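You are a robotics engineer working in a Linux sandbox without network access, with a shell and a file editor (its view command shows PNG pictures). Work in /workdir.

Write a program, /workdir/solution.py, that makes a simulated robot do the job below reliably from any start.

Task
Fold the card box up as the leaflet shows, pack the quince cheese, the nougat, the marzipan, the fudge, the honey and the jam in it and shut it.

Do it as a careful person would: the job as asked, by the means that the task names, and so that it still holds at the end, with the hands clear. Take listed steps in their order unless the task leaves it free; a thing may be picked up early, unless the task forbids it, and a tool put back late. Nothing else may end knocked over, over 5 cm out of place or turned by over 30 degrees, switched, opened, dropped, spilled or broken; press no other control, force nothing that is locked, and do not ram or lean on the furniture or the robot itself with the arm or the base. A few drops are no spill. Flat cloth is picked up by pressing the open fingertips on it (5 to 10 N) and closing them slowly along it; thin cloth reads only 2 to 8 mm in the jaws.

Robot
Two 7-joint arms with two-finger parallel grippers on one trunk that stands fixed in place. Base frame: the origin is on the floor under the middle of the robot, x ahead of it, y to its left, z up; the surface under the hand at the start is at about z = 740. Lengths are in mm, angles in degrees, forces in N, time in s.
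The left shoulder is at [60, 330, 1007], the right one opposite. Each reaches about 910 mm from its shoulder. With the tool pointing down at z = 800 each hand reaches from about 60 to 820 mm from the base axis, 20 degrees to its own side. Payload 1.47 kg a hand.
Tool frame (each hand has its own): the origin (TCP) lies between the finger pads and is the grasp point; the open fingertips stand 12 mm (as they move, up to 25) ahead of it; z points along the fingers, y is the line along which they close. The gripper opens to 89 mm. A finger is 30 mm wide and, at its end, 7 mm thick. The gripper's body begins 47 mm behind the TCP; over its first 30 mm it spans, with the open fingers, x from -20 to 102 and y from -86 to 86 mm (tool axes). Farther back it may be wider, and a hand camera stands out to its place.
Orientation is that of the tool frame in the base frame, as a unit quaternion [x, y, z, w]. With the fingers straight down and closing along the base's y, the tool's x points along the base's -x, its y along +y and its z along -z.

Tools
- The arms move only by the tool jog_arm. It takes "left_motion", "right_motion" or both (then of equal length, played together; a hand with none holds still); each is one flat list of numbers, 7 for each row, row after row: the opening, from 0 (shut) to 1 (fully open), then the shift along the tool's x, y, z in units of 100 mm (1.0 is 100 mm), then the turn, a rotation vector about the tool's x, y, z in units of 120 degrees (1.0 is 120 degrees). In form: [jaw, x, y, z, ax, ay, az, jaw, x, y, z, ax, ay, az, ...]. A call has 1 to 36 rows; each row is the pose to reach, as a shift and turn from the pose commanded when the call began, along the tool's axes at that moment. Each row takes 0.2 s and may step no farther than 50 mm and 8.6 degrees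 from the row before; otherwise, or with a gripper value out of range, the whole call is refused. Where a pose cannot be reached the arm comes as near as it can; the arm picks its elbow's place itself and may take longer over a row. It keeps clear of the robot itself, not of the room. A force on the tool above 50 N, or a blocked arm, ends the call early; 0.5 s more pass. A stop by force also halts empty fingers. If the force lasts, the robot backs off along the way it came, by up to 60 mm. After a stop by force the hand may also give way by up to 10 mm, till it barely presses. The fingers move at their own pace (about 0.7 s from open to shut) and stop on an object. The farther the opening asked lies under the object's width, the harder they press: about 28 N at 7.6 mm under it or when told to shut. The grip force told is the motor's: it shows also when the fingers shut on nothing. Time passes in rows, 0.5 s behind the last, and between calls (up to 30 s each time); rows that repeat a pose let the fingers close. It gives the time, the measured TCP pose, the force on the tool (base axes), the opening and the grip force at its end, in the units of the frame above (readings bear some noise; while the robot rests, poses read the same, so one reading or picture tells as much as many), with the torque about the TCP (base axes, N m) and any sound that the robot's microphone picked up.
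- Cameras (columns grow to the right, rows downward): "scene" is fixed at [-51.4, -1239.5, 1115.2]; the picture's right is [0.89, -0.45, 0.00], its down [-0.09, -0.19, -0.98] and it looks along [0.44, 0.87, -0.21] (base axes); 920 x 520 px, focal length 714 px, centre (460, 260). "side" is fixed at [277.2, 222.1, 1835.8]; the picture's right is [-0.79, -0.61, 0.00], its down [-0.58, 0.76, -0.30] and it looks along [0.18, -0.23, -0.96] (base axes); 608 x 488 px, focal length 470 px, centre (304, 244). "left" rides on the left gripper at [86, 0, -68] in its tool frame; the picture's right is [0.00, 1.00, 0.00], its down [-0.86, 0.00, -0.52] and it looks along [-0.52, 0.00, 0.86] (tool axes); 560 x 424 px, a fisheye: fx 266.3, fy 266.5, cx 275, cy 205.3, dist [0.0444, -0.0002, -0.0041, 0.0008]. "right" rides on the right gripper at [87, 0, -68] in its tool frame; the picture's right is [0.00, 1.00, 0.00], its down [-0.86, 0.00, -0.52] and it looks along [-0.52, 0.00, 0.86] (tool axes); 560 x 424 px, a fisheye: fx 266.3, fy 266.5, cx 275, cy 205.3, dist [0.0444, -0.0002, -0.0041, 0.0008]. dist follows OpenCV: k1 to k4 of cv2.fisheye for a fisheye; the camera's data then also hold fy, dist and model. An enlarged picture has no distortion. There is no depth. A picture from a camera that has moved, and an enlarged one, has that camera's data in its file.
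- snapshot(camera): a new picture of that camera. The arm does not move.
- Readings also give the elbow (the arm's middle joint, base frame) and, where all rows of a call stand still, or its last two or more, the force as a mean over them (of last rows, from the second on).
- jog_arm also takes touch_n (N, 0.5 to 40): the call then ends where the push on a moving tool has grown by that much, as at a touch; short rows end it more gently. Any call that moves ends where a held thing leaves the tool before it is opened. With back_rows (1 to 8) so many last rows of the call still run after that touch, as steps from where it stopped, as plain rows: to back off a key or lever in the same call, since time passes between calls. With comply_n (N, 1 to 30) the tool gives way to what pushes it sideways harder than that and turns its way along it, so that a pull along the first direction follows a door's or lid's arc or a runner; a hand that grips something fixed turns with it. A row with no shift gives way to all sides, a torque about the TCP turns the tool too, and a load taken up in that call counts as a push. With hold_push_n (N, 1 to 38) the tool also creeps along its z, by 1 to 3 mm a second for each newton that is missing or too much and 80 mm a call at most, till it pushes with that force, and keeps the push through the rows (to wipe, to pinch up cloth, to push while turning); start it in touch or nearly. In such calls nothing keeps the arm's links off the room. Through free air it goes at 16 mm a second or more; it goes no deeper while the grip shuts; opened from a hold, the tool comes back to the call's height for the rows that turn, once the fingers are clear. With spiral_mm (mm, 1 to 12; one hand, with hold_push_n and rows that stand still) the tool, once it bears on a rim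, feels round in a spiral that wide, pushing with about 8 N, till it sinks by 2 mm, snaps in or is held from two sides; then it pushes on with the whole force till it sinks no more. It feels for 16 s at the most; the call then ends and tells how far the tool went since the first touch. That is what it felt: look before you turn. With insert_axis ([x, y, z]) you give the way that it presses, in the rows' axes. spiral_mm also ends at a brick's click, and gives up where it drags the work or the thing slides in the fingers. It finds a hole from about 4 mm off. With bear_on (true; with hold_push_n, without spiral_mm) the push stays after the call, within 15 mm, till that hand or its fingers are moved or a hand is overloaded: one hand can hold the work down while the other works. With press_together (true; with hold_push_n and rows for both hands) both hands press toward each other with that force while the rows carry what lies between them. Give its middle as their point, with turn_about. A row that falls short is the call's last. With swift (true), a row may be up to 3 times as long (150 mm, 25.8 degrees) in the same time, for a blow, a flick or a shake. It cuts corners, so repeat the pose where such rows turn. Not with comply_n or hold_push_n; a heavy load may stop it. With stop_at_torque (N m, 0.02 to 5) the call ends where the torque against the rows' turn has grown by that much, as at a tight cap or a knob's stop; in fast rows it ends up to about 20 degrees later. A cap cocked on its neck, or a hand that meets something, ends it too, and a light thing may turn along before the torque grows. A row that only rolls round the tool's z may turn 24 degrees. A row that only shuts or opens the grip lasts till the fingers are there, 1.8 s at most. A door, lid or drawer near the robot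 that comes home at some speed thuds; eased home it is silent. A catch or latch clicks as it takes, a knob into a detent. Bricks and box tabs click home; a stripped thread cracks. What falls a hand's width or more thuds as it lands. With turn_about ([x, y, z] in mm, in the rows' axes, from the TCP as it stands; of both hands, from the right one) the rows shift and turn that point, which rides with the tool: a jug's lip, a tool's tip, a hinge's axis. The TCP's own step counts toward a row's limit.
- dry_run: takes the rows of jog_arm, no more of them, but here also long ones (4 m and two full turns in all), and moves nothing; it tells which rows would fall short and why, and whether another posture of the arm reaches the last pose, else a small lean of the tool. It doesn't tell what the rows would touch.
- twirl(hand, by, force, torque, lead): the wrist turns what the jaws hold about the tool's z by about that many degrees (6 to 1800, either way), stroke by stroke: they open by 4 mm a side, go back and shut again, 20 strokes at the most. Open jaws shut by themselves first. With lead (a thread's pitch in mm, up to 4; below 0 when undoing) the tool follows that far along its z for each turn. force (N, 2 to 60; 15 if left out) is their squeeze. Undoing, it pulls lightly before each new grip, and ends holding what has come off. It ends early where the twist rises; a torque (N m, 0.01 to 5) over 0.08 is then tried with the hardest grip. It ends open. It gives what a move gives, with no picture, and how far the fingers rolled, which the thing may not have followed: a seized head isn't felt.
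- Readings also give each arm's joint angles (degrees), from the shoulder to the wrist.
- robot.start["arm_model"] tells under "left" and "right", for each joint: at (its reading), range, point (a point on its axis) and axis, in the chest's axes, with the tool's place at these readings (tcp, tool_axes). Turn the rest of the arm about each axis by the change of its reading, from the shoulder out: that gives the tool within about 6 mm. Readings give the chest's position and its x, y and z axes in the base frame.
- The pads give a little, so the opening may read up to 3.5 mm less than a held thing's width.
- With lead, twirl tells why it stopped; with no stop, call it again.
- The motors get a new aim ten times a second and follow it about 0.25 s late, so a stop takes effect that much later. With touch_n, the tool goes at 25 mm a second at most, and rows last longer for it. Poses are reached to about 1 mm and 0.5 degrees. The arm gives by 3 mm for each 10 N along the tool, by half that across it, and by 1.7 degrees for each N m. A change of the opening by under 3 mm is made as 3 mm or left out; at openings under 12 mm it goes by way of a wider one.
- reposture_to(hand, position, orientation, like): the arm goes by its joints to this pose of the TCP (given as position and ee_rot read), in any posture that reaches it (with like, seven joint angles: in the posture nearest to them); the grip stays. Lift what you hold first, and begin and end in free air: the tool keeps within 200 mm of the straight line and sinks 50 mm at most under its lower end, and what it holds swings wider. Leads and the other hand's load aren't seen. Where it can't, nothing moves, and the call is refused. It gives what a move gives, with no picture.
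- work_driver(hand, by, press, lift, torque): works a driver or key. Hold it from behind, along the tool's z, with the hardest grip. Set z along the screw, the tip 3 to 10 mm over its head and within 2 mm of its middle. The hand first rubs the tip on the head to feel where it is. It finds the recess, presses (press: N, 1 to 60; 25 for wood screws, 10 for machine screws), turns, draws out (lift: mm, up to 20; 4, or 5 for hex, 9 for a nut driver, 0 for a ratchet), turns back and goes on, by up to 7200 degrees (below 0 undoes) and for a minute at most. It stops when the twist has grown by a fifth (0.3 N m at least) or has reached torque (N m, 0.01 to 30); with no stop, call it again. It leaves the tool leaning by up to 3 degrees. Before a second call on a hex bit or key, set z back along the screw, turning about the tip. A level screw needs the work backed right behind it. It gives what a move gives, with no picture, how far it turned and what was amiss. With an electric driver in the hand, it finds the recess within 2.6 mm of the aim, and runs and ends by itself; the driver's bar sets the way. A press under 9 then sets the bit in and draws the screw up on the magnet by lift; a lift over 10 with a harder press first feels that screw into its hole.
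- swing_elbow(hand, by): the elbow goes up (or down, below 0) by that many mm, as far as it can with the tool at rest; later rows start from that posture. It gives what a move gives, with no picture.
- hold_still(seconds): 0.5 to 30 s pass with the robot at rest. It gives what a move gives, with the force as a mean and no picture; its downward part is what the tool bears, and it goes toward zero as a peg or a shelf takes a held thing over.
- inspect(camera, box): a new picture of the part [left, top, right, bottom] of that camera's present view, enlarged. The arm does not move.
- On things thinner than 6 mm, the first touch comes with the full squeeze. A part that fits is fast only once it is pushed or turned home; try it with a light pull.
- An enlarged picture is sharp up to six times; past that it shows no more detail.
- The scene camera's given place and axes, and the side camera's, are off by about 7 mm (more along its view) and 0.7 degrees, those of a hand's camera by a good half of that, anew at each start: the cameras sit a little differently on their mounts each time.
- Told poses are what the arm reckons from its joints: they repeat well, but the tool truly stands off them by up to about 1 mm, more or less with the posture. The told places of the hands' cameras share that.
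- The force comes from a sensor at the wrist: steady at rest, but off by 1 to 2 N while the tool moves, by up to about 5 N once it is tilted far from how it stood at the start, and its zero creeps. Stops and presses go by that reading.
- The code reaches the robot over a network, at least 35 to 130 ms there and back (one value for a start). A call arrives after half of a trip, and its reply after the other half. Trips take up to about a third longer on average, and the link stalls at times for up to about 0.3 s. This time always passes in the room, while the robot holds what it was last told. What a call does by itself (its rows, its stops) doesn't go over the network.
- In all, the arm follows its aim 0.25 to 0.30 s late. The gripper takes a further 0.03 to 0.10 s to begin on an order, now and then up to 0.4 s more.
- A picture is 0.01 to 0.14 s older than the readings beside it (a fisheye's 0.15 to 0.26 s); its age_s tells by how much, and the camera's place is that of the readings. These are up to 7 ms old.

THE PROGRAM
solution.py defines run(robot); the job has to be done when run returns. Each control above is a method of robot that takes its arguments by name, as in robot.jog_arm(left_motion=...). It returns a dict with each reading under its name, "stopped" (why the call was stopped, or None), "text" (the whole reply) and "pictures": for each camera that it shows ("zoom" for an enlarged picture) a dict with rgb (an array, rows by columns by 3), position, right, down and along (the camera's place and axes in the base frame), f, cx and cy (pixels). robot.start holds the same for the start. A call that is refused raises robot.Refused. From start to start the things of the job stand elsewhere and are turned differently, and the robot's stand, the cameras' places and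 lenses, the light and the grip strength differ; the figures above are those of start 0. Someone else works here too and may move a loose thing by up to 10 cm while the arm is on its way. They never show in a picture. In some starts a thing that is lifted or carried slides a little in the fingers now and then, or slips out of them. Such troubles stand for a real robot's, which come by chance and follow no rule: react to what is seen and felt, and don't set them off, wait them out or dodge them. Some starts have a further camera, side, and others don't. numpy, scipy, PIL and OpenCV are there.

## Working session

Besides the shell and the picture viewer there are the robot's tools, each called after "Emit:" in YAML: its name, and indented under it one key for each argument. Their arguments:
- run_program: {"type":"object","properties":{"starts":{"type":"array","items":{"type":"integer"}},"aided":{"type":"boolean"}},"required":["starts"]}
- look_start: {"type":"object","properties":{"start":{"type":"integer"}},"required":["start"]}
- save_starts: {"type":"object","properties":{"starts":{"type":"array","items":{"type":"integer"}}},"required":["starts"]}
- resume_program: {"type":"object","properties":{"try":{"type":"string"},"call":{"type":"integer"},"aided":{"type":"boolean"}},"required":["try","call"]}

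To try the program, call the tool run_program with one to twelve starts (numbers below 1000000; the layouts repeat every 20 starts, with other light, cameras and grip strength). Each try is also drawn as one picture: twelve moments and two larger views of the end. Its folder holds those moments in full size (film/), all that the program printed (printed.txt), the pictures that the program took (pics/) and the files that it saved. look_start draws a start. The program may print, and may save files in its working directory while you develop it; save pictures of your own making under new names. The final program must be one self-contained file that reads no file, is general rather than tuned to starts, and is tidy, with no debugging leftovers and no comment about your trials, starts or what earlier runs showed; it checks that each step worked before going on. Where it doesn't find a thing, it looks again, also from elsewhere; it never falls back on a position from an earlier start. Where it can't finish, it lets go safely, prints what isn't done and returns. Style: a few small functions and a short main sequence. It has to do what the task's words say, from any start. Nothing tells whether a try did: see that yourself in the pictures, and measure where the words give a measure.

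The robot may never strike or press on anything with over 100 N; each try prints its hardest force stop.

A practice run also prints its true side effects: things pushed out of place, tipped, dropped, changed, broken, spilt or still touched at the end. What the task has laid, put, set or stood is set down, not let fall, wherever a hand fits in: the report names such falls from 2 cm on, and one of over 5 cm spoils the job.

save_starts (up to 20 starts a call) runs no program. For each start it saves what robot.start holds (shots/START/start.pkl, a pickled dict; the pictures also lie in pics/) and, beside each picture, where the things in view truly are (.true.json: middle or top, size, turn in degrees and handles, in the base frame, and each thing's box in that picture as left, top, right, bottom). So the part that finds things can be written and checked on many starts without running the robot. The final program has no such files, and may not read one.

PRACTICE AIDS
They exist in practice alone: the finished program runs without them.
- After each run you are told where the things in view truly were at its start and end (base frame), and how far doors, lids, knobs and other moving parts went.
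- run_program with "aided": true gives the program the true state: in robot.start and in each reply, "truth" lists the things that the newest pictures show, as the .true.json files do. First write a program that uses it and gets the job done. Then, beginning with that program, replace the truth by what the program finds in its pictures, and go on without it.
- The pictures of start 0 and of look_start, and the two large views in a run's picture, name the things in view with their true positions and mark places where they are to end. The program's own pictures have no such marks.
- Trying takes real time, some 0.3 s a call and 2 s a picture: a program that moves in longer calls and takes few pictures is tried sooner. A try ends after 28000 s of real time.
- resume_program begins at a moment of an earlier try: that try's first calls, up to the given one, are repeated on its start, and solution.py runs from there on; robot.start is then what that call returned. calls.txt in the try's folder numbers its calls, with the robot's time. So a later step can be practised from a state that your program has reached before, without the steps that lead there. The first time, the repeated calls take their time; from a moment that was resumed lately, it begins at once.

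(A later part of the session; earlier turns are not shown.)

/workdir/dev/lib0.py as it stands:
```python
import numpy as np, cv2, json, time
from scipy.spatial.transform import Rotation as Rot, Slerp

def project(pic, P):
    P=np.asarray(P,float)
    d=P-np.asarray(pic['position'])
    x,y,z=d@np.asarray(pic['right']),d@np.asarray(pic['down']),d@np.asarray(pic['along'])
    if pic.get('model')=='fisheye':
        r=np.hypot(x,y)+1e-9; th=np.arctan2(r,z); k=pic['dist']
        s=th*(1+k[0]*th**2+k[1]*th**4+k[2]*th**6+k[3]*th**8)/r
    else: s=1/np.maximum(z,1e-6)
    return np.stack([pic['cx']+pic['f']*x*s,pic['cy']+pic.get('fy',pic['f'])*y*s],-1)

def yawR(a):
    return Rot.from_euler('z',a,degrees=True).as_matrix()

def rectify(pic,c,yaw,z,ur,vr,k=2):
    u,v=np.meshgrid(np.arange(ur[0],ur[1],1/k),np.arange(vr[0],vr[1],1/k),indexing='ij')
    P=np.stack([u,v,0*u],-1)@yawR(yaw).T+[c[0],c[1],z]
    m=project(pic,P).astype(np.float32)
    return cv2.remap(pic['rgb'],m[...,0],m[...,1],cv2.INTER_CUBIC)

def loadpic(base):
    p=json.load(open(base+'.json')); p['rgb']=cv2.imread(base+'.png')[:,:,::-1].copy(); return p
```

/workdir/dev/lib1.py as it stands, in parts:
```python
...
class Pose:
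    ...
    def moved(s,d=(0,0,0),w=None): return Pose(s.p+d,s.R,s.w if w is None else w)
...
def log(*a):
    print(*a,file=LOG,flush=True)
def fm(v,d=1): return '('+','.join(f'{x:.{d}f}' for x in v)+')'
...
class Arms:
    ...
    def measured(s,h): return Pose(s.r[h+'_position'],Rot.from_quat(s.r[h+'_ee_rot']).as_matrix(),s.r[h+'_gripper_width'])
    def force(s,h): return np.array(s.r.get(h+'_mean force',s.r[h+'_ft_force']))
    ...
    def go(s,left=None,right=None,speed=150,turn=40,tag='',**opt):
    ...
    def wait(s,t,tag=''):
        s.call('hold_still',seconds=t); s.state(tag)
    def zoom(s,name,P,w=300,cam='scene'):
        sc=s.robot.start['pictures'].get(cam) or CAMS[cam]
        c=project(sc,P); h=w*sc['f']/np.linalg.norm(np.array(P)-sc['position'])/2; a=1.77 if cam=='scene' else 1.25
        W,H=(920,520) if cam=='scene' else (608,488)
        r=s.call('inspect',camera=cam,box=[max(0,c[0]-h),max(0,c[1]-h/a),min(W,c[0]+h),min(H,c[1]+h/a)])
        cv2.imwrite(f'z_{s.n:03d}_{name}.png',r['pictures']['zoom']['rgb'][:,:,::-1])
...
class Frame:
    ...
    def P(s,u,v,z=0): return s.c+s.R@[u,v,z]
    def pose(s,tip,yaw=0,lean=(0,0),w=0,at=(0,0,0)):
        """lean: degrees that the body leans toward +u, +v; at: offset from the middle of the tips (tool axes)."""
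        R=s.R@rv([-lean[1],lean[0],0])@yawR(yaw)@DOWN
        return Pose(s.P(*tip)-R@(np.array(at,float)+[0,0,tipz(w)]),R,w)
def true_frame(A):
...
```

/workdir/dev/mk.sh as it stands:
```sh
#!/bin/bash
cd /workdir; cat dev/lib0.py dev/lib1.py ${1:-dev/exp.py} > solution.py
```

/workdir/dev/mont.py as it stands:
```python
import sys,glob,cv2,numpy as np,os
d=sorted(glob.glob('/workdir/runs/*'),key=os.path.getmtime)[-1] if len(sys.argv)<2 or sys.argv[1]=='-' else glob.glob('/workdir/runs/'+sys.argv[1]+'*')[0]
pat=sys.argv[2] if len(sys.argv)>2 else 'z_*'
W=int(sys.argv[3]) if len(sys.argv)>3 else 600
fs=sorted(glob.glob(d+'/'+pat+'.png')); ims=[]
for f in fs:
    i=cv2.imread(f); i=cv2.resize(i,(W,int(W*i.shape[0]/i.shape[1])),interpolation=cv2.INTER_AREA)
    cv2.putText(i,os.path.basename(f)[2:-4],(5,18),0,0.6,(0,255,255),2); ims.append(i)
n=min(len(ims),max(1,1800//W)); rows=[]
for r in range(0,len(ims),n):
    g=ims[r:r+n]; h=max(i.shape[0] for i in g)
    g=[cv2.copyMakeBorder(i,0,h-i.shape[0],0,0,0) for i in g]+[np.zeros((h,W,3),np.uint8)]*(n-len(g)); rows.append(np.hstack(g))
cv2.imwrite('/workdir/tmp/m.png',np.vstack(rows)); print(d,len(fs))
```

Emit:
run_program:
  starts: [10]
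  aided: true

```text
start 10: the program ran to its end; ended at 22 s after 21 calls; force stops 0; side effects: sweets box is still touched; picture: runs/007_start10/film.png
truly, at the start (base frame, mm): card box middle [588.0, 40.0, 741.0], turned -1.0 degrees; quince cheese middle [803.0, 413.0, 750.0], turned 116.0 degrees; card box inside top [588.0, 41.0, 743.0], turned -1.0 degrees; nougat middle [600.0, 450.0, 749.0], turned -59.0 degrees; marzipan middle [413.0, 550.0, 749.0], turned 13.0 degrees; fudge middle [434.0, -211.0, 750.0], turned -40.0 degrees; honey middle [472.0, -385.0, 751.0], turned -117.0 degrees; jam middle [553.0, -275.0, 751.0], turned 88.0 degrees; card box left front ear middle [453.0, -75.0, 741.0], turned to -0.0 degrees (shut 90.0, open 0.0); card box left lid wing middle [472.0, 275.0, 741.0], turned to 0.0 degrees (shut 90.0, open 0.0); card box wall top middle [585.0, -107.0, 741.0], turned to -0.0 degrees (shut 90.0, open 0.0); card box inner wall middle [584.0, -135.0, 741.0], turned to -0.0 degrees (shut 90.0, open 0.0); card box front wall middle [585.0, -78.0, 741.0], turned to -0.0 degrees (shut 90.0, open 0.0); card box left side middle [456.0, 43.0, 741.0], turned to 0.0 degrees (shut 90.0, open 0.0); card box lid flap middle [597.0, 376.0, 741.0], turned to 0.0 degrees (shut 90.0, open 0.0); card box lid middle [594.0, 269.0, 741.0], turned to 0.0 degrees (shut 90.0, open 0.0)
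truly, at the end (base frame, mm): card box middle [595.0, 38.0, 741.0], turned -1.0 degrees; quince cheese middle [803.0, 413.0, 750.0], turned 116.0 degrees; card box inside top [595.0, 40.0, 743.0], turned -1.0 degrees; nougat middle [600.0, 450.0, 749.0], turned -59.0 degrees; marzipan middle [413.0, 550.0, 749.0], turned 13.0 degrees; fudge middle [434.0, -211.0, 750.0], turned -40.0 degrees; honey middle [472.0, -385.0, 751.0], turned -117.0 degrees; jam middle [553.0, -275.0, 751.0], turned 88.0 degrees; card box back wall middle [596.0, 156.0, 741.0], turned to 0.0 degrees (shut 90.0, open 0.0); card box left side middle [462.0, 40.0, 742.0], turned to 0.0 degrees (shut 90.0, open 0.0); card box left front ear middle [461.0, -77.0, 742.0], turned to -0.0 degrees (shut 90.0, open 0.0); card box left back ear middle [464.0, 157.0, 742.0], turned to 0.6 degrees (shut 90.0, open 0.0); card box right back ear middle [728.0, 153.0, 742.0], turned to 1.1 degrees (shut 90.0, open 0.0); card box lid middle [598.0, 268.0, 741.0], turned to -0.0 degrees (shut 90.0, open 0.0); card box front wall middle [593.0, -79.0, 742.0], turned to 0.0 degrees (shut 90.0, open 0.0); card box right side middle [727.0, 37.0, 742.0], turned to 0.0 degrees (shut 90.0, open 0.0)
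truly, parts that move: card box left front ear turns from 90 (shut) to 0 (open) degrees: -0 at the start, -0 to -0 on the way, -0 at the end; card box left lid wing turns from 90 (shut) to 0 (open) degrees: 0 at the start, 0 to 0 on the way, 0 at the end; card box wall top turns from 90 (shut) to 0 (open) degrees: -0 at the start, -0 to -0 on the way, -0 at the end; card box inner wall turns from 90 (shut) to 0 (open) degrees: -0 at the start, -0 to -0 on the way, -0 at the end; card box front wall turns from 90 (shut) to 0 (open) degrees: -0 at the start, -0 to -0 on the way, 0 at the end; card box left side turns from 90 (shut) to 0 (open) degrees: 0 at the start, 0 to 5.1 on the way, 0 at the end; card box lid flap turns from 90 (shut) to 0 (open) degrees: 0 at the start, 0 to 0 on the way, 0 at the end; card box lid turns from 90 (shut) to 0 (open) degrees: 0 at the start, 0 to 0 on the way, -0 at the end
```

```bash
cd /workdir; cat $(dev/last)/log.txt; python3 dev/mont.py
```

```text
#1 t3  | (588,40,741)y-1  | L:w0 R:w60 
#2 t4  | (588,40,741)y-1  | L:w0 R:w60 
[[-0.   1.   0.1]
 [ 1.   0.   0. ]
 [-0.   0.1 -1. ]]
#3 t6 touchR | (588,40,741)y-1  | L:w0 R:F(-0.2,0.0,0.9)w60 stopped in row 4 (right hand): the force on the tool changed
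[-0.2 -0.4  1.1]
#4 t7 hold | (590,39,741)y-1  | L:e(1.1,-0.7,10.5)F(-6.3,3.4,19.3)w0 R:w60 
#5 t8 up | (590,39,741)y-1  | L:e(1.2,-0.7,10.4)F(-6.5,3.3,19.2)w0 R:F(-0.9,0.3,1.5)w60 
#6 t9 edge-158.0 | (590,39,741)y-1  | L:e(1.3,-0.8,10.4)F(-6.1,3.2,19.2)w0 R:F(0.1,-0.2,0.9)w60 
#7 t10 edge-156.5 | (590,39,741)y-1  | L:e(1.4,-0.9,10.5)F(-5.7,2.9,18.9)w0 R:w60 
#8 t11 edge-155.0 | (590,38,741)y-1  | L:e(1.5,-0.9,10.5)F(-5.9,3.1,19.2)w0 R:w60 
#9 t12 edge-153.5 | (590,38,741)y-1  | L:e(1.7,-1.1,10.3)F(-5.2,2.8,18.9)w0 R:F(-2.5,-0.4,0.4)w60 
#10 t12 edge-152.0 | (591,38,741)y-1  | L:e(2.2,-1.2,10.3)F(-4.1,2.2,18.2)w0 R:e(-1.4,-0.1,0.2)F(-3.1,-0.5,0.4)w60 
#11 t13 edge-150.5 | (592,38,741)y-1  | L:e(2.5,-1.2,10.3)F(-3.1,1.8,17.6)w0 R:e(-1.9,-0.0,0.1)F(-4.8,-1.8,1.1)w61 
#12 t14 edge-149.0 | (593,38,741)y-1  | L:e(3.4,-1.2,10.2)F(-1.7,1.6,17.1)w0 R:e(-2.4,0.0,-0.4)F(-5.8,-2.0,1.7)w61 
#13 t15 edge-147.5 | (593,38,741)y-1  | L:e(3.4,-1.2,10.2)F(-0.6,1.5,16.7)w0 R:e(-3.4,0.1,-0.6)F(-7.3,-2.5,3.0)w61 
#15 t16 arc3 | (593,38,741)y-1  | L:e(3.8,-1.2,10.2)F(0.2,1.4,16.4)w0 R:e(-3.0,-0.3,-2.4)F(-6.7,-1.8,0.2)w61 
#16 t16 arc6 | (593,38,741)y-1 Ls=3 | L:e(3.9,-1.2,10.2)F(0.3,1.2,16.2)w0 R:e(-3.0,-0.2,-1.9)F(-5.4,-1.4,-0.9)w61 
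#17 t17 arc10 | (594,38,741)y-1 Ls=5 | L:e(3.9,-1.2,10.2)F(0.7,1.1,16.2)w0 R:e(-2.8,-0.5,-2.4)F(-5.9,-1.6,-1.5)w61 
#18 t19 arc20 | (595,38,741)y-1 Lbe=1 Rbe=1 | L:e(4.4,-1.3,10.3)F(1.7,0.7,15.7)w0 R:e(-1.3,1.0,-0.8)w60 
#19 t21 arc35 | (595,38,741)y-1 Lbe=1 Rbe=1 | L:e(4.4,-1.3,10.3)F(1.6,0.7,15.9)w0 R:w60 
#20 t22 arc50 | (595,38,741)y-1 Lbe=1 Rbe=1 | L:e(4.4,-1.3,10.3)F(1.6,0.7,15.9)w0 R:w60 
/workdir/runs/007_start10 2
```

View /workdir/tmp/m.png

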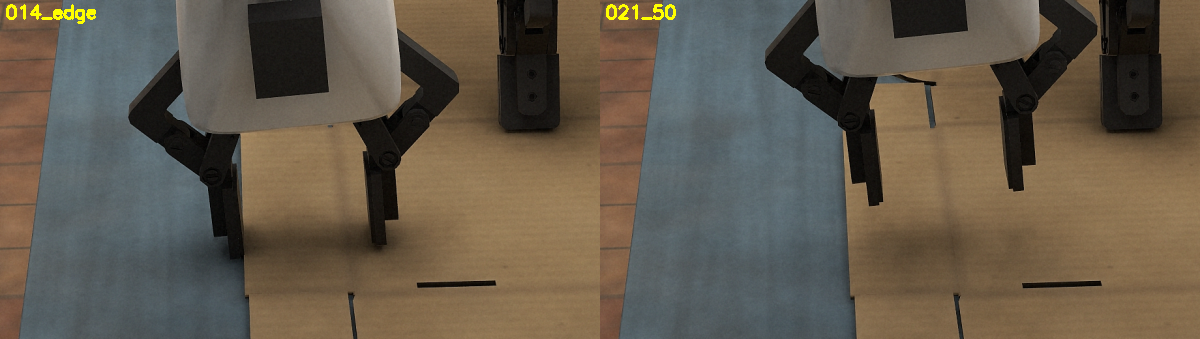

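```bash
cd /workdir; cat > dev/exp.py <<'EOF'
def run(robot):
    A=Arms(robot); B=true_frame(A)
    L=lambda z: B.pose((0,80,z),0,(0,15))
    W=60
    Rp=lambda u,z,le=-5: B.pose((u,-40,z),-90,(le,0),w=W,at=(0,-W/2,0))
    A.go(L(60),Rp(-165,120)); A.go(L(8),Rp(-165,8))
    A.go(right=Rp(-165,-5),touch_n=3,speed=20,tag='touchR'); dz=(A.measured('right').p-Rp(-165,0).p); log(dz)
    A.go(left=[L(-12)],speed=20,tag='hold')
    z0=dz[2]
    A.go(right=Rp(-150,z0-.3),speed=30,tag='edge')
    for u,z in ((-145,0),(-143,3),(-140,6),(-137,9),(-134,12),(-131,16),(-128,20),(-125,25)):
        A.go(right=Rp(u,z0+z),speed=30,tag=f'arc{u},{z}')
    A.zoom('50',B.P(-120,0,20),300)
    if A.truth['card box left side']['now']<10: return
    for u in (-118,-108,-100,-90,-80,-70):
        A.go(right=Rp(u,26),speed=30,tag=f'push{u}')
        A.go(right=Rp(-140,26),speed=60,tag=f'back')
    A.zoom('end',B.P(-120,0,20),300)
    A.wait(5); A.wait(20)
EOF
dev/mk.sh
```

```text
(no output)
```

Emit:
run_program:
  starts: [10]
  aided: true

```text
start 10: the program ran to its end; ended at 16 s after 14 calls; force stops 0; side effects: sweets box is still touched; picture: runs/008_start10/film.png
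truly, at the start (base frame, mm): card box middle [588.0, 40.0, 741.0], turned -1.0 degrees; quince cheese middle [803.0, 413.0, 750.0], turned 116.0 degrees; card box inside top [588.0, 41.0, 743.0], turned -1.0 degrees; nougat middle [600.0, 450.0, 749.0], turned -59.0 degrees; marzipan middle [413.0, 550.0, 749.0], turned 13.0 degrees; fudge middle [434.0, -211.0, 750.0], turned -40.0 degrees; honey middle [472.0, -385.0, 751.0], turned -117.0 degrees; jam middle [553.0, -275.0, 751.0], turned 88.0 degrees; card box left front ear middle [453.0, -75.0, 741.0], turned to -0.0 degrees (shut 90.0, open 0.0); card box left lid wing middle [472.0, 275.0, 741.0], turned to 0.0 degrees (shut 90.0, open 0.0); card box wall top middle [585.0, -107.0, 741.0], turned to -0.0 degrees (shut 90.0, open 0.0); card box inner wall middle [584.0, -135.0, 741.0], turned to -0.0 degrees (shut 90.0, open 0.0); card box front wall middle [585.0, -78.0, 741.0], turned to -0.0 degrees (shut 90.0, open 0.0); card box left side middle [456.0, 43.0, 741.0], turned to 0.0 degrees (shut 90.0, open 0.0); card box lid flap middle [597.0, 376.0, 741.0], turned to 0.0 degrees (shut 90.0, open 0.0); card box lid middle [594.0, 269.0, 741.0], turned to 0.0 degrees (shut 90.0, open 0.0)
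truly, at the end (base frame, mm): card box middle [603.0, 40.0, 741.0], turned 1.0 degrees; quince cheese middle [803.0, 413.0, 750.0], turned 116.0 degrees; card box inside top [603.0, 42.0, 743.0], turned 1.0 degrees; nougat middle [600.0, 450.0, 749.0], turned -59.0 degrees; marzipan middle [413.0, 550.0, 749.0], turned 13.0 degrees; fudge middle [434.0, -211.0, 750.0], turned -40.0 degrees; honey middle [472.0, -385.0, 751.0], turned -117.0 degrees; jam middle [553.0, -275.0, 751.0], turned 88.0 degrees; card box back wall middle [601.0, 157.0, 742.0], turned to 0.0 degrees (shut 90.0, open 0.0); card box left side middle [471.0, 37.0, 742.0], turned to 0.1 degrees (shut 90.0, open 0.0); card box left front ear middle [473.0, -80.0, 742.0], turned to 0.0 degrees (shut 90.0, open 0.0); card box left back ear middle [469.0, 154.0, 742.0], turned to 0.0 degrees (shut 90.0, open 0.0); card box right back ear middle [733.0, 159.0, 742.0], turned to 0.1 degrees (shut 90.0, open 0.0); card box lid middle [599.0, 269.0, 742.0], turned to -0.0 degrees (shut 90.0, open 0.0); card box front wall middle [605.0, -77.0, 742.0], turned to 0.0 degrees (shut 90.0, open 0.0); card box right side middle [735.0, 42.0, 742.0], turned to 0.0 degrees (shut 90.0, open 0.0)
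truly, parts that move: card box left front ear turns from 90 (shut) to 0 (open) degrees: -0 at the start, -0 to -0 on the way, 0 at the end; card box left lid wing turns from 90 (shut) to 0 (open) degrees: 0 at the start, 0 to 0 on the way, 0 at the end; card box wall top turns from 90 (shut) to 0 (open) degrees: -0 at the start, -0 to -0 on the way, -0 at the end; card box inner wall turns from 90 (shut) to 0 (open) degrees: -0 at the start, -0 to -0 on the way, -0 at the end; card box front wall turns from 90 (shut) to 0 (open) degrees: -0 at the start, -0 to -0 on the way, 0 at the end; card box left side turns from 90 (shut) to 0 (open) degrees: 0 at the start, 0 to 12.3 on the way, 0.1 at the end; card box lid flap turns from 90 (shut) to 0 (open) degrees: 0 at the start, 0 to 0 on the way, 0 at the end; card box lid turns from 90 (shut) to 0 (open) degrees: 0 at the start, 0 to 0 on the way, -0 at the end
```

```bash
cd /workdir; cat $(dev/last)/log.txt; python3 dev/mont.py
```

```text
#1 t4  | (588,40,741)y-1  | L:w0 R:w59 
#2 t5  | (588,40,741)y-1  | L:w0 R:w59 
#3 t6 touchR | (588,40,741)y-1  | L:w0 R:F(-0.2,0.4,0.9)w59 stopped in row 4 (right hand): the force on the tool changed
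[-0.1 -0.1  1.2]
#4 t8 hold | (590,39,741)y-1  | L:e(0.8,-0.5,15.1)F(-10.0,5.7,27.6)w0 R:w59 
#5 t9 edge | (592,38,741)y-1  | L:e(2.2,-1.0,14.9)F(-6.4,4.1,25.7)w0 R:e(-2.9,-0.2,-0.3)F(-5.1,-1.1,2.6)w60 
#6 t10 arc-145,0 | (594,38,741)y-1  | L:e(3.8,-1.1,15.2)F(-3.2,2.8,23.8)w0 R:e(-4.8,-0.3,-0.9)F(-8.4,-1.8,3.8)w60 
#7 t11 arc-143,3 | (596,38,741)y-1 Ls=1 | L:e(5.0,-1.0,15.0)F(-1.1,2.2,22.9)w0 R:e(-5.2,-0.8,-3.1)F(-7.7,-2.0,-0.5)w60 
#8 t12 arc-140,6 | (597,38,741)y0 Ls=3 | L:e(6.0,-1.0,15.2)F(1.0,2.0,21.8)w0 R:e(-6.0,-1.3,-3.8)F(-8.4,-3.0,-0.6)w60 
#9 t12 arc-137,9 | (599,39,741)y0 Ls=5 | L:e(7.0,-0.7,15.2)F(2.4,1.9,20.9)w0 R:e(-6.5,-2.0,-4.8)F(-9.0,-3.2,-0.8)w60 
#10 t13 arc-134,12 | (601,39,741)y0 Ls=8 | L:e(7.9,-0.2,15.1)F(4.0,1.7,20.4)w0 R:e(-7.4,-2.1,-5.4)F(-11.3,-4.1,-1.0)w61 
#11 t14 arc-131,16 | (602,40,741)y1 Ls=12 | L:e(8.5,-0.0,15.0)F(5.3,1.8,20.1)w0 R:e(-8.2,-2.4,-6.3)F(-11.9,-4.9,-1.3)w61 
#12 t15 arc-128,20 | (603,40,741)y1  | L:e(8.8,0.2,15.0)F(5.4,2.1,20.2)w0 R:w59 
#13 t16 arc-125,25 | (603,40,741)y1  | L:e(8.7,0.2,15.0)F(5.6,1.9,20.2)w0 R:w59 
/workdir/runs/008_start10 1
```

View /workdir/tmp/m.png

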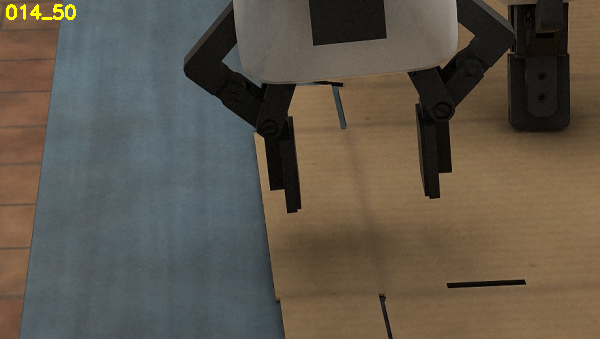

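```bash
cd /workdir; cat > dev/exp.py <<'EOF'
def ang(A): return A.truth['card box left side']['now']
def flatten(A,B):
    pass
def run(robot):
    A=Arms(robot); B=true_frame(A)
    # C: one-handed pinch lift, finger B on the base
    def PB(u,z,le,w): return B.pose((u,0,z),-90,(le,0),w=w,at=(0,w/2,0))
    A.go(right=PB(-88,60,-2,76)); A.go(right=PB(-88,10,-2,76))
    A.go(right=PB(-88,-8,-2,76),speed=25,tag='press')
    A.go(right=PB(-90,-8,-2,70),speed=5,tag='close')
    A.go(right=PB(-92,-8,-2,63),speed=5,tag='close')
    A.zoom('c0',B.P(-120,0,20),300)
    for le,w in ((3,60),(8,60),(13,57),(20,57),(28,54),(36,51)):
        A.go(right=PB(-92,-8,le,w),turn=15,tag=f'rot{le}')
        if le in (13,36): A.zoom(f'c{le}',B.P(-120,0,20),300)
    A.go(right=PB(-92,-8,36,80),turn=15,tag='open')
    A.go(right=PB(-92,40,36,80),tag='up')
    A.zoom(f'end',B.P(-120,0,20),300)
EOF
dev/mk.sh
```

```text
(no output)
```

Emit:
run_program:
  starts: [10]
  aided: true

```text
start 10: the program ran to its end; ended at 20 s after 17 calls; force stops 0; side effects: none; picture: runs/009_start10/film.png
truly, at the start (base frame, mm): card box middle [588.0, 40.0, 741.0], turned -1.0 degrees; quince cheese middle [803.0, 413.0, 750.0], turned 116.0 degrees; card box inside top [588.0, 41.0, 743.0], turned -1.0 degrees; nougat middle [600.0, 450.0, 749.0], turned -59.0 degrees; marzipan middle [413.0, 550.0, 749.0], turned 13.0 degrees; fudge middle [434.0, -211.0, 750.0], turned -40.0 degrees; honey middle [472.0, -385.0, 751.0], turned -117.0 degrees; jam middle [553.0, -275.0, 751.0], turned 88.0 degrees; card box left front ear middle [453.0, -75.0, 741.0], turned to -0.0 degrees (shut 90.0, open 0.0); card box left lid wing middle [472.0, 275.0, 741.0], turned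 to 0.0 degrees (shut 90.0, open 0.0); card box wall top middle [585.0, -107.0, 741.0], turned to -0.0 degrees (shut 90.0, open 0.0); card box inner wall middle [584.0, -135.0, 741.0], turned to -0.0 degrees (shut 90.0, open 0.0); card box front wall middle [585.0, -78.0, 741.0], turned to -0.0 degrees (shut 90.0, open 0.0); card box left side middle [456.0, 43.0, 741.0], turned to 0.0 degrees (shut 90.0, open 0.0); card box lid flap middle [597.0, 376.0, 741.0], turned to 0.0 degrees (shut 90.0, open 0.0); card box lid middle [594.0, 269.0, 741.0], turned to 0.0 degrees (shut 90.0, open 0.0)
truly, at the end (base frame, mm): card box middle [584.0, 39.0, 742.0], turned -2.0 degrees; quince cheese middle [803.0, 413.0, 750.0], turned 116.0 degrees; card box inside top [584.0, 41.0, 743.0], turned -2.0 degrees; nougat middle [600.0, 450.0, 749.0], turned -59.0 degrees; marzipan middle [413.0, 550.0, 749.0], turned 13.0 degrees; fudge middle [434.0, -211.0, 750.0], turned -40.0 degrees; honey middle [472.0, -385.0, 751.0], turned -117.0 degrees; jam middle [553.0, -275.0, 751.0], turned 88.0 degrees; card box left side middle [452.0, 43.0, 742.0], turned to 0.0 degrees (shut 90.0, open 0.0); card box left back ear middle [456.0, 160.0, 742.0], turned to 0.0 degrees (shut 90.0, open 0.0); card box left front ear middle [448.0, -74.0, 742.0], turned to 0.0 degrees (shut 90.0, open 0.0); card box front wall middle [580.0, -78.0, 742.0], turned to 0.0 degrees (shut 90.0, open 0.0); card box back wall middle [588.0, 156.0, 741.0], turned to -0.0 degrees (shut 90.0, open 0.0); card box wall top middle [579.0, -107.0, 742.0], turned to -0.0 degrees (shut 90.0, open 0.0); card box inner wall middle [578.0, -135.0, 742.0], turned to -0.0 degrees (shut 90.0, open 0.0); card box left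 lid wing middle [470.0, 276.0, 742.0], turned to 0.0 degrees (shut 90.0, open 0.0)
truly, parts that move: card box left front ear turns from 90 (shut) to 0 (open) degrees: -0 at the start, -0 to -0 on the way, 0 at the end; card box left lid wing turns from 90 (shut) to 0 (open) degrees: 0 at the start, 0 to 0 on the way, 0 at the end; card box wall top turns from 90 (shut) to 0 (open) degrees: -0 at the start, -0 to -0 on the way, -0 at the end; card box inner wall turns from 90 (shut) to 0 (open) degrees: -0 at the start, -0 to -0 on the way, -0 at the end; card box front wall turns from 90 (shut) to 0 (open) degrees: -0 at the start, -0 to -0 on the way, 0 at the end; card box left side turns from 90 (shut) to 0 (open) degrees: 0 at the start, 0 to 10.4 on the way, 0 at the end; card box lid flap turns from 90 (shut) to 0 (open) degrees: 0 at the start, 0 to 0 on the way, 0 at the end; card box lid turns from 90 (shut) to 0 (open) degrees: 0 at the start, 0 to 0 on the way, 0 at the end
```

```bash
cd /workdir; cat $(dev/last)/log.txt; python3 dev/mont.py - 'z_*' 450
```

```text
#1 t3  | (588,40,741)y-1  | L:w89 R:w78 
#2 t4  | (588,40,741)y-1  | L:w89 R:w78 
#3 t6 press | (588,40,741)y-1  | L:w89 R:e(2.3,0.4,10.0)F(-3.1,-6.2,17.5)w79 
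#4 t8 close | (587,40,741)y-2  | L:w89 R:e(2.5,1.1,10.3)F(-4.0,-5.1,17.5)w72 
#5 t10 close | (588,41,741)y-2  | L:w89 R:e(-0.1,2.2,10.1)F(-6.8,-4.2,18.2)w66 
#7 t11 rot3 | (593,42,741)y-2 Ls=5 | L:w89 R:e(1.6,3.2,9.7)F(-5.4,-1.3,15.0)w63 
#8 t12 rot8 | (593,42,741)y-2 Ls=10 | L:w89 R:e(1.9,3.4,9.5)F(-3.8,-0.3,14.0)w63 
#9 t14 rot13 | (586,40,742)y-2  | L:w89 R:F(-0.9,-0.3,2.1)w57 stopped in row 2 (right hand): the held thing left the tool;
#11 t15 rot20 | (584,39,741)y-2  | L:w89 R:e(2.6,0.1,2.2)F(1.4,-0.6,3.6)w58 
#12 t17 rot28 | (583,39,741)y-2  | L:w89 R:e(1.1,0.1,1.9)F(0.0,0.0,3.8)w56 
#13 t18 rot36 | (583,39,741)y-2  | L:w89 R:F(-1.2,-1.0,3.3)w53 
#15 t19 open | (584,39,741)y-2  | L:w89 R:F(0.2,-0.8,3.0)w81 
#16 t20 up | (584,39,742)y-2  | L:w89 R:w80 
/workdir/runs/009_start10 4
```

View /workdir/tmp/m.png

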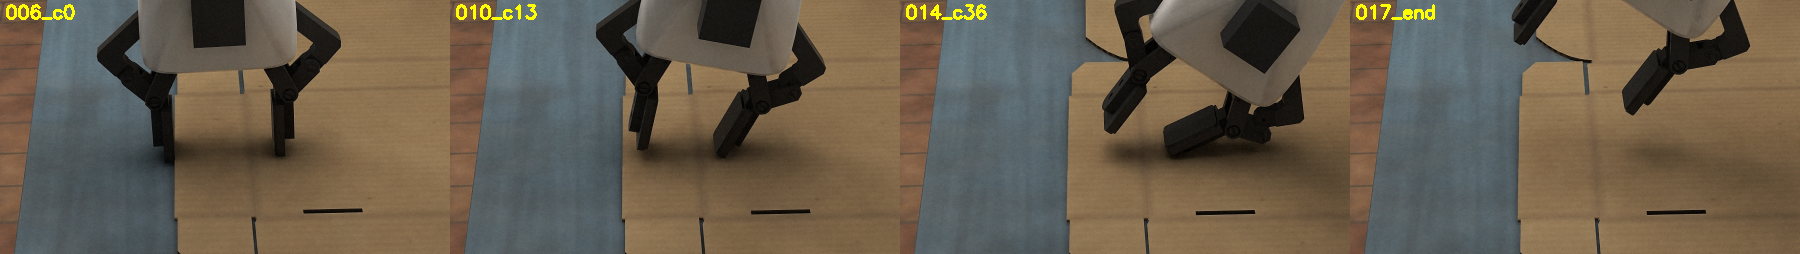

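```bash
cd /workdir; cat > dev/exp.py <<'EOF'
def ang(A): return A.truth['card box left side']['now']
def trial(A,name,path,le0,W=30,zp=-1.5,steps=True):
    B=true_frame(A)
    Rp=lambda u,z,le: B.pose((u,-20,z),-90,(le,0),w=W,at=(0,-W/2,0))
    A.go(right=Rp(-166,25,le0)); A.go(right=Rp(-166,zp,le0),speed=40)
    z0=(A.measured('right').p-Rp(-166,0,le0).p)[2]
    out=[f'{name} z0={z0:.1f} F{fm(A.force("right"))}']
    for r,th,le,dz in path:
        t=np.radians(th)
        A.go(right=Rp(-106.5-r*np.cos(t),dz+r*np.sin(t),le),speed=40)
        e=B.R.T@(A.measured('right').p-A.cmd['right'].p)
        out.append(f'[{th},{le}]{ang(A):.0f} e{fm(e[[0,2]])}F{fm(A.force("right")[[0,2]])}')
        if th>8 and ang(A)<1: break
    print(' '.join(out),file=open('res.txt','a'))
    a=ang(A)
    if a>25: return True
    A.go(right=Rp(-166,40,le0))
def run(robot):
    A=Arms(robot); B=true_frame(A)
    L=lambda z: B.pose((55,30,z),0,(8,8))
    A.go(L(60)); A.go(L(8)); A.go(left=[L(-10)],speed=20,tag='hold')
    T=[('roll out',[(44,0,-5,-1),(44,6,-8,0),(44,9,-20,0),(44,11,-35,0),(38,14,-35,0),(30,20,-35,0),(22,35,-30,0)],-5),
       ('flush',[(44,0,0,-1),(44,6,5,0),(44,12,10,0),(44,20,18,0),(44,30,25,0),(44,40,25,0)],0),
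       ('lean15',[(44,0,-15,0),(44,6,-15,1),(44,12,-15,1),(43,20,-15,0),(42,30,-15,0)],-15),
       ('soft',[(47,0,-5,-1),(47,6,-5,0),(46,12,-5,0),(46,20,-5,0),(46,30,-5,0)],-5),
       ]
    for n,p,le in T:
        if trial(A,n,p,le): break
    A.zoom('end',B.P(-120,0,20),300)
EOF
dev/mk.sh
```

```text
(no output)
```

Emit:
run_program:
  starts: [10]
  aided: true

```text
start 10: the program ran to its end; ended at 38 s after 31 calls; force stops 0; side effects: sweets box is still touched; picture: runs/010_start10/film.png
truly, at the start (base frame, mm): card box middle [588.0, 40.0, 741.0], turned -1.0 degrees; quince cheese middle [803.0, 413.0, 750.0], turned 116.0 degrees; card box inside top [588.0, 41.0, 743.0], turned -1.0 degrees; nougat middle [600.0, 450.0, 749.0], turned -59.0 degrees; marzipan middle [413.0, 550.0, 749.0], turned 13.0 degrees; fudge middle [434.0, -211.0, 750.0], turned -40.0 degrees; honey middle [472.0, -385.0, 751.0], turned -117.0 degrees; jam middle [553.0, -275.0, 751.0], turned 88.0 degrees; card box left front ear middle [453.0, -75.0, 741.0], turned to -0.0 degrees (shut 90.0, open 0.0); card box left lid wing middle [472.0, 275.0, 741.0], turned to 0.0 degrees (shut 90.0, open 0.0); card box wall top middle [585.0, -107.0, 741.0], turned to -0.0 degrees (shut 90.0, open 0.0); card box inner wall middle [584.0, -135.0, 741.0], turned to -0.0 degrees (shut 90.0, open 0.0); card box front wall middle [585.0, -78.0, 741.0], turned to -0.0 degrees (shut 90.0, open 0.0); card box left side middle [456.0, 43.0, 741.0], turned to 0.0 degrees (shut 90.0, open 0.0); card box lid flap middle [597.0, 376.0, 741.0], turned to 0.0 degrees (shut 90.0, open 0.0); card box lid middle [594.0, 269.0, 741.0], turned to 0.0 degrees (shut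 90.0, open 0.0)
truly, at the end (base frame, mm): card box middle [605.0, 37.0, 741.0], turned 1.0 degrees; quince cheese middle [803.0, 413.0, 750.0], turned 116.0 degrees; card box inside top [605.0, 39.0, 743.0], turned 1.0 degrees; nougat middle [600.0, 450.0, 749.0], turned -59.0 degrees; marzipan middle [413.0, 550.0, 749.0], turned 13.0 degrees; fudge middle [434.0, -211.0, 750.0], turned -40.0 degrees; honey middle [472.0, -385.0, 751.0], turned -117.0 degrees; jam middle [553.0, -275.0, 751.0], turned 88.0 degrees; card box left side middle [473.0, 36.0, 742.0], turned to 0.9 degrees (shut 90.0, open 0.0); card box right side middle [737.0, 39.0, 742.0], turned to 0.4 degrees (shut 90.0, open 0.0); card box back wall middle [604.0, 155.0, 741.0], turned to -0.0 degrees (shut 90.0, open 0.0); card box left front ear middle [474.0, -81.0, 742.0], turned to -0.0 degrees (shut 90.0, open 0.0); card box right back ear middle [736.0, 155.0, 742.0], turned to 0.9 degrees (shut 90.0, open 0.0); card box left back ear middle [472.0, 153.0, 742.0], turned to -0.0 degrees (shut 90.0, open 0.0); card box front wall middle [606.0, -80.0, 742.0], turned to 0.0 degrees (shut 90.0, open 0.0); card box right front ear middle [738.0, -79.0, 742.0], turned to 0.0 degrees (shut 90.0, open 0.0)
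truly, parts that move: card box left front ear turns from 90 (shut) to 0 (open) degrees: -0 at the start, -0 to -0 on the way, -0 at the end; card box left lid wing turns from 90 (shut) to 0 (open) degrees: 0 at the start, 0 to 0 on the way, 0 at the end; card box wall top turns from 90 (shut) to 0 (open) degrees: -0 at the start, -0 to -0 on the way, -0 at the end; card box inner wall turns from 90 (shut) to 0 (open) degrees: -0 at the start, -0 to -0 on the way, -0 at the end; card box front wall turns from 90 (shut) to 0 (open) degrees: -0 at the start, -0 to -0 on the way, 0 at the end; card box left side turns from 90 (shut) to 0 (open) degrees: 0 at the start, 0 to 5.4 on the way, 0.9 at the end; card box lid flap turns from 90 (shut) to 0 (open) degrees: 0 at the start, 0 to 0 on the way, 0 at the end; card box lid turns from 90 (shut) to 0 (open) degrees: 0 at the start, 0 to 0 on the way, -0 at the end
```

```bash
cd /workdir; cat $(dev/last)/res.txt; python3 dev/mont.py - 'z_*' 600
```

```text
roll out z0=0.8 F(-1.4,-1.2,5.6) [0,-5]-0 e(-3.8,1.7)F(-7.3,6.1) [6,-8]2 e(-3.1,-2.4)F(-4.9,-0.7) [9,-20]5 e(-1.7,-0.9)F(-3.6,-1.6) [11,-35]1 e(0.0,0.4)F(0.1,0.1)
flush z0=2.4 F(-0.1,-1.8,6.5) [0,0]-0 e(-6.5,1.3)F(-10.8,7.1) [6,5]3 e(-5.6,-1.4)F(-8.2,2.2) [12,10]0 e(0.0,0.0)F(-0.1,0.1)
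lean15 z0=1.5 F(-1.8,-1.3,7.1) [0,-15]0 e(-1.4,1.8)F(-4.9,5.5) [6,-15]1 e(-0.3,-0.4)F(0.0,0.0) [12,-15]1 e(0.0,0.3)F(-0.2,-0.1) [20,-15]1 e(0.7,0.4)F(-0.1,-0.2) [30,-15]1 e(0.1,-0.3)F(-0.2,0.3)
soft z0=0.8 F(-1.6,-1.6,5.7) [0,-5]0 e(-2.5,1.9)F(-5.4,6.3) [6,-5]1 e(-0.3,-0.8)F(-1.4,-0.4) [12,-5]1 e(0.5,0.1)F(-0.1,0.1)
/workdir/runs/010_start10 1
```

View /workdir/tmp/m.png

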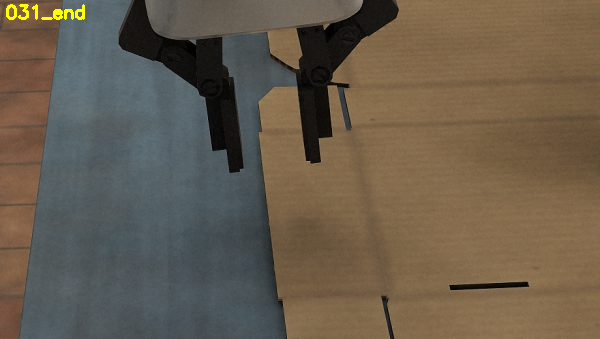

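```bash
cd /workdir; cat > dev/exp.py <<'EOF'
def ang(A): return A.truth['card box left side']['now']
def res(*a): print(*a,file=open('res.txt','a'))
def trial(A,N,flush):
    B=true_frame(A); W=80
    Rp=lambda u,z,le: B.pose((u,0,z),-90,(le,0),w=W,at=(0,-W/2,0))
    A.go(right=Rp(-166,25,-3)); A.go(right=Rp(-166,-1,-3),speed=40)
    off=np.zeros(3)
    A.go(right=Rp(-145,0,-3),speed=40)
    off=B.R.T@(A.cmd['right'].p-Rp(-158,0,-3).p)
    for th in (0,0,4,8,12,17,23,30,38,46):
        t=np.radians(th); F=-B.R.T@A.force('right'); n=np.array([np.cos(t),0,-np.sin(t)])
        if th==0: want=np.array([N,0,-2.])
        else: want=n*N+np.array([np.sin(t),0,np.cos(t)])*min(4,th*.3)
        d=(want-F)*[1,.5,.4]
        if th>0: d=n*(d@n)*.6+[0,d[1],0]+np.array([0,0,0])
        off=off+np.clip(d,-6,6)
        p=Rp(-106.5-51.5*np.cos(t),51.5*np.sin(t),-3+flush*th)
        A.go(right=p.moved(B.R@off),speed=60)
        e=B.R.T@(A.measured('right').p-p.p)
        res(f'N{N} [{th}] {ang(A):.0f} pos{fm(e)} off{fm(off)} F{fm(B.R.T@A.force("right"))} L{fm(A.force("left"))} {A.truth["card box"]["centre"]}',A.r['stopped'] or '')
        if th>12 and ang(A)<1: break
    A.zoom(f'top',B.P(-120,0,20),300)
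    a=ang(A)
    A.go(right=Rp(-175,50,-3),speed=40); res('released',a,'->',ang(A))
    return ang(A)>6
def run(robot):
    A=Arms(robot); B=true_frame(A)
    L=lambda z: B.pose((85,30,z),0,(12,0))
    L=lambda z: B.pose((75,40,z),0,(10,15))
    A.go(L(60)); A.go(L(8)); A.go(left=[L(-16)],speed=20,tag='hold')
    for N,fl in ((17,0),(17,.6)):
        if trial(A,N,fl): break
    else: return
    B=true_frame(A); W=60
    Rp=lambda u,z,le=-15: B.pose((u,-20,z),-90,(le,0),w=W,at=(0,-W/2,0))
    A.go(right=Rp(-170,30)); A.go(right=Rp(-170,2))
    for u,z in ((-150,6),(-135,18),(-118,26),(-108,26),(-100,26),(-90,26),(-80,26)):
        A.go(right=Rp(u,z),speed=30); a=ang(A); F=A.force('right')
        A.go(right=Rp(u-28,z),speed=60); res(u,z,a,fm(F),'->',ang(A),fm(A.force('right')))
    A.zoom('end',B.P(-120,0,20),300)
    A.wait(5); res(ang(A)); A.wait(20); res(ang(A))
EOF
dev/mk.sh
```

```text
(no output)
```

Emit:
run_program:
  starts: [10]
  aided: true

```text
start 10: the program ran to its end; ended at 33 s after 25 calls; force stops 0; side effects: sweets box is still touched; picture: runs/011_start10/film.png
truly, at the start (base frame, mm): card box middle [588.0, 40.0, 741.0], turned -1.0 degrees; quince cheese middle [803.0, 413.0, 750.0], turned 116.0 degrees; card box inside top [588.0, 41.0, 743.0], turned -1.0 degrees; nougat middle [600.0, 450.0, 749.0], turned -59.0 degrees; marzipan middle [413.0, 550.0, 749.0], turned 13.0 degrees; fudge middle [434.0, -211.0, 750.0], turned -40.0 degrees; honey middle [472.0, -385.0, 751.0], turned -117.0 degrees; jam middle [553.0, -275.0, 751.0], turned 88.0 degrees; card box left front ear middle [453.0, -75.0, 741.0], turned to -0.0 degrees (shut 90.0, open 0.0); card box left lid wing middle [472.0, 275.0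, 741.0], turned to 0.0 degrees (shut 90.0, open 0.0); card box wall top middle [585.0, -107.0, 741.0], turned to -0.0 degrees (shut 90.0, open 0.0); card box inner wall middle [584.0, -135.0, 741.0], turned to -0.0 degrees (shut 90.0, open 0.0); card box front wall middle [585.0, -78.0, 741.0], turned to -0.0 degrees (shut 90.0, open 0.0); card box left side middle [456.0, 43.0, 741.0], turned to 0.0 degrees (shut 90.0, open 0.0); card box lid flap middle [597.0, 376.0, 741.0], turned to 0.0 degrees (shut 90.0, open 0.0); card box lid middle [594.0, 269.0, 741.0], turned to 0.0 degrees (shut 90.0, open 0.0)
truly, at the end (base frame, mm): card box middle [646.0, 42.0, 741.0], turned 3.0 degrees; quince cheese middle [803.0, 413.0, 750.0], turned 116.0 degrees; card box inside top [646.0, 44.0, 743.0], turned 3.0 degrees; nougat middle [600.0, 450.0, 749.0], turned -59.0 degrees; marzipan middle [413.0, 550.0, 749.0], turned 13.0 degrees; fudge middle [434.0, -211.0, 750.0], turned -40.0 degrees; honey middle [472.0, -385.0, 751.0], turned -117.0 degrees; jam middle [553.0, -275.0, 751.0], turned 88.0 degrees; card box left side middle [514.0, 35.0, 742.0], turned to 0.8 degrees (shut 90.0, open 0.0); card box back wall middle [639.0, 159.0, 741.0], turned to 0.0 degrees (shut 90.0, open 0.0); card box right side middle [778.0, 49.0, 742.0], turned to 0.2 degrees (shut 90.0, open 0.0); card box right back ear middle [771.0, 165.0, 742.0], turned to 0.8 degrees (shut 90.0, open 0.0); card box left back ear middle [508.0, 152.0, 742.0], turned to 0.0 degrees (shut 90.0, open 0.0); card box left front ear middle [520.0, -82.0, 742.0], turned to -0.0 degrees (shut 90.0, open 0.0); card box front wall middle [652.0, -75.0, 742.0], turned to 0.0 degrees (shut 90.0, open 0.0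); card box right front ear middle [784.0, -68.0, 742.0], turned to 0.0 degrees (shut 90.0, open 0.0)
truly, parts that move: card box left front ear turns from 90 (shut) to 0 (open) degrees: -0 at the start, -0 to -0 on the way, -0 at the end; card box left lid wing turns from 90 (shut) to 0 (open) degrees: 0 at the start, 0 to 0 on the way, 0 at the end; card box wall top turns from 90 (shut) to 0 (open) degrees: -0 at the start, -0 to -0 on the way, -0 at the end; card box inner wall turns from 90 (shut) to 0 (open) degrees: -0 at the start, -0 to -0 on the way, -0 at the end; card box front wall turns from 90 (shut) to 0 (open) degrees: -0 at the start, -0 to -0 on the way, 0 at the end; card box left side turns from 90 (shut) to 0 (open) degrees: 0 at the start, 0 to 2.2 on the way, 0.8 at the end; card box lid flap turns from 90 (shut) to 0 (open) degrees: 0 at the start, 0 to 0 on the way, 0 at the end; card box lid turns from 90 (shut) to 0 (open) degrees: 0 at the start, 0 to 0 on the way, -0 at the end
```

```bash
cd /workdir; cat $(dev/last)/res.txt; python3 dev/mont.py - 'z_*' 600
```

```text
N17 [0] 0 pos(9.4,0.0,-1.1) off(18.9,-1.2,0.7) F(-14.4,-2.0,4.0) L(2.4,1.1,24.7) [598.0, 38.0, 741.0] 
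N17 [0] 0 pos(10.6,-0.9,-1.1) off(21.6,-2.2,1.5) F(-16.3,-2.0,3.6) L(4.2,0.6,23.6) [599.0, 37.0, 741.0] 
N17 [4] 0 pos(11.6,-3.1,-3.7) off(22.0,-3.2,1.5) F(-2.2,-0.5,1.7) L(0.2,0.1,1.4) [602.0, 37.0, 741.0] stopped in row 1 (right hand): the held thing left the tool; the commanded pose is now the measured one
N17 [8] 1 pos(28.6,-3.5,-0.4) off(28.0,-3.4,0.3) F(-0.2,-0.1,0.1) L(1.3,0.4,2.5) [613.0, 38.0, 741.0] 
N17 [12] 1 pos(34.8,-3.1,-2.6) off(34.0,-3.5,-1.8) F(-0.1,0.3,0.1) L(1.0,0.5,2.7) [613.0, 38.0, 741.0] 
N17 [17] 1 pos(41.0,-3.1,-5.3) off(40.0,-3.3,-4.8) F(-0.3,0.2,0.2) L(0.5,0.7,2.9) [613.0, 38.0, 741.0] 
released 0.9 -> 0.9
N17 [0] 0 pos(16.2,0.6,-0.1) off(19.0,-0.4,0.5) F(-5.3,-1.1,3.1) L(1.7,0.2,2.6) [627.0, 40.0, 741.0] 
N17 [0] 0 pos(22.5,-0.3,-0.3) off(25.0,-1.0,1.0) F(-4.8,-0.6,1.1) L(1.8,0.2,3.3) [634.0, 41.0, 741.0] 
N17 [4] 2 pos(29.3,-1.7,-1.3) off(31.0,-1.3,0.5) F(-3.6,-1.3,0.6) L(1.7,0.0,2.8) [641.0, 41.0, 741.0] 
N17 [8] 1 pos(37.5,-1.1,-0.4) off(37.0,-1.9,-0.7) F(-0.2,0.2,0.2) L(1.3,0.5,3.1) [646.0, 42.0, 741.0] 
N17 [12] 1 pos(44.3,-2.1,-1.9) off(43.0,-1.8,-2.8) F(-0.7,-0.8,2.6) L(1.1,0.5,3.0) [646.0, 42.0, 741.0] 
N17 [17] 1 pos(49.9,-1.1,-4.5) off(49.0,-2.2,-5.5) F(-0.3,0.0,2.8) L(0.4,0.8,3.2) [646.0, 42.0, 741.0] 
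released 0.8 -> 0.8
/workdir/runs/011_start10 2
```

View /workdir/tmp/m.png

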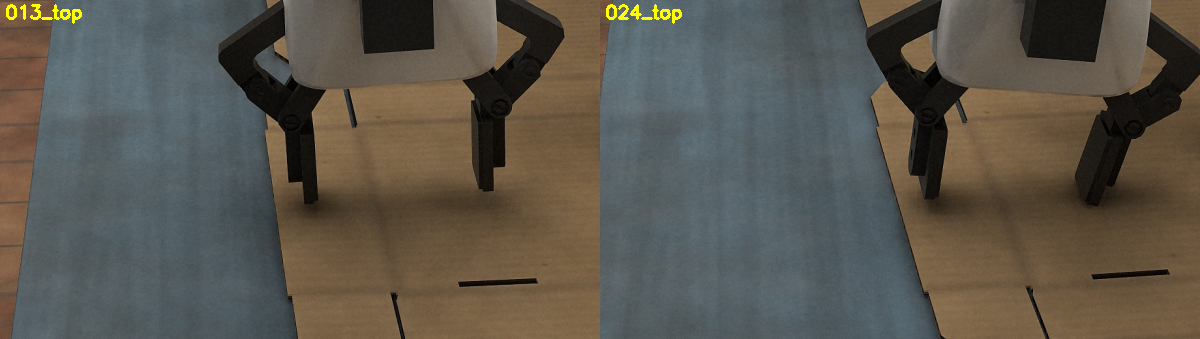

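```bash
cd /workdir; sed -i 's/,-3)/,-5)/g; s/-3+flush/-5+flush/; s/W=80/W=88/' dev/exp.py; sed -i 's/        if th>12 and ang(A)<1: break/        if (th>12 and ang(A)<2) or A.r["stopped"]: break/; s/        if trial(A,N,fl): break/        A.go(left=L(-16))\n        if trial(A,N,fl): break/' dev/exp.py; dev/mk.sh
```

```text
(no output)
```

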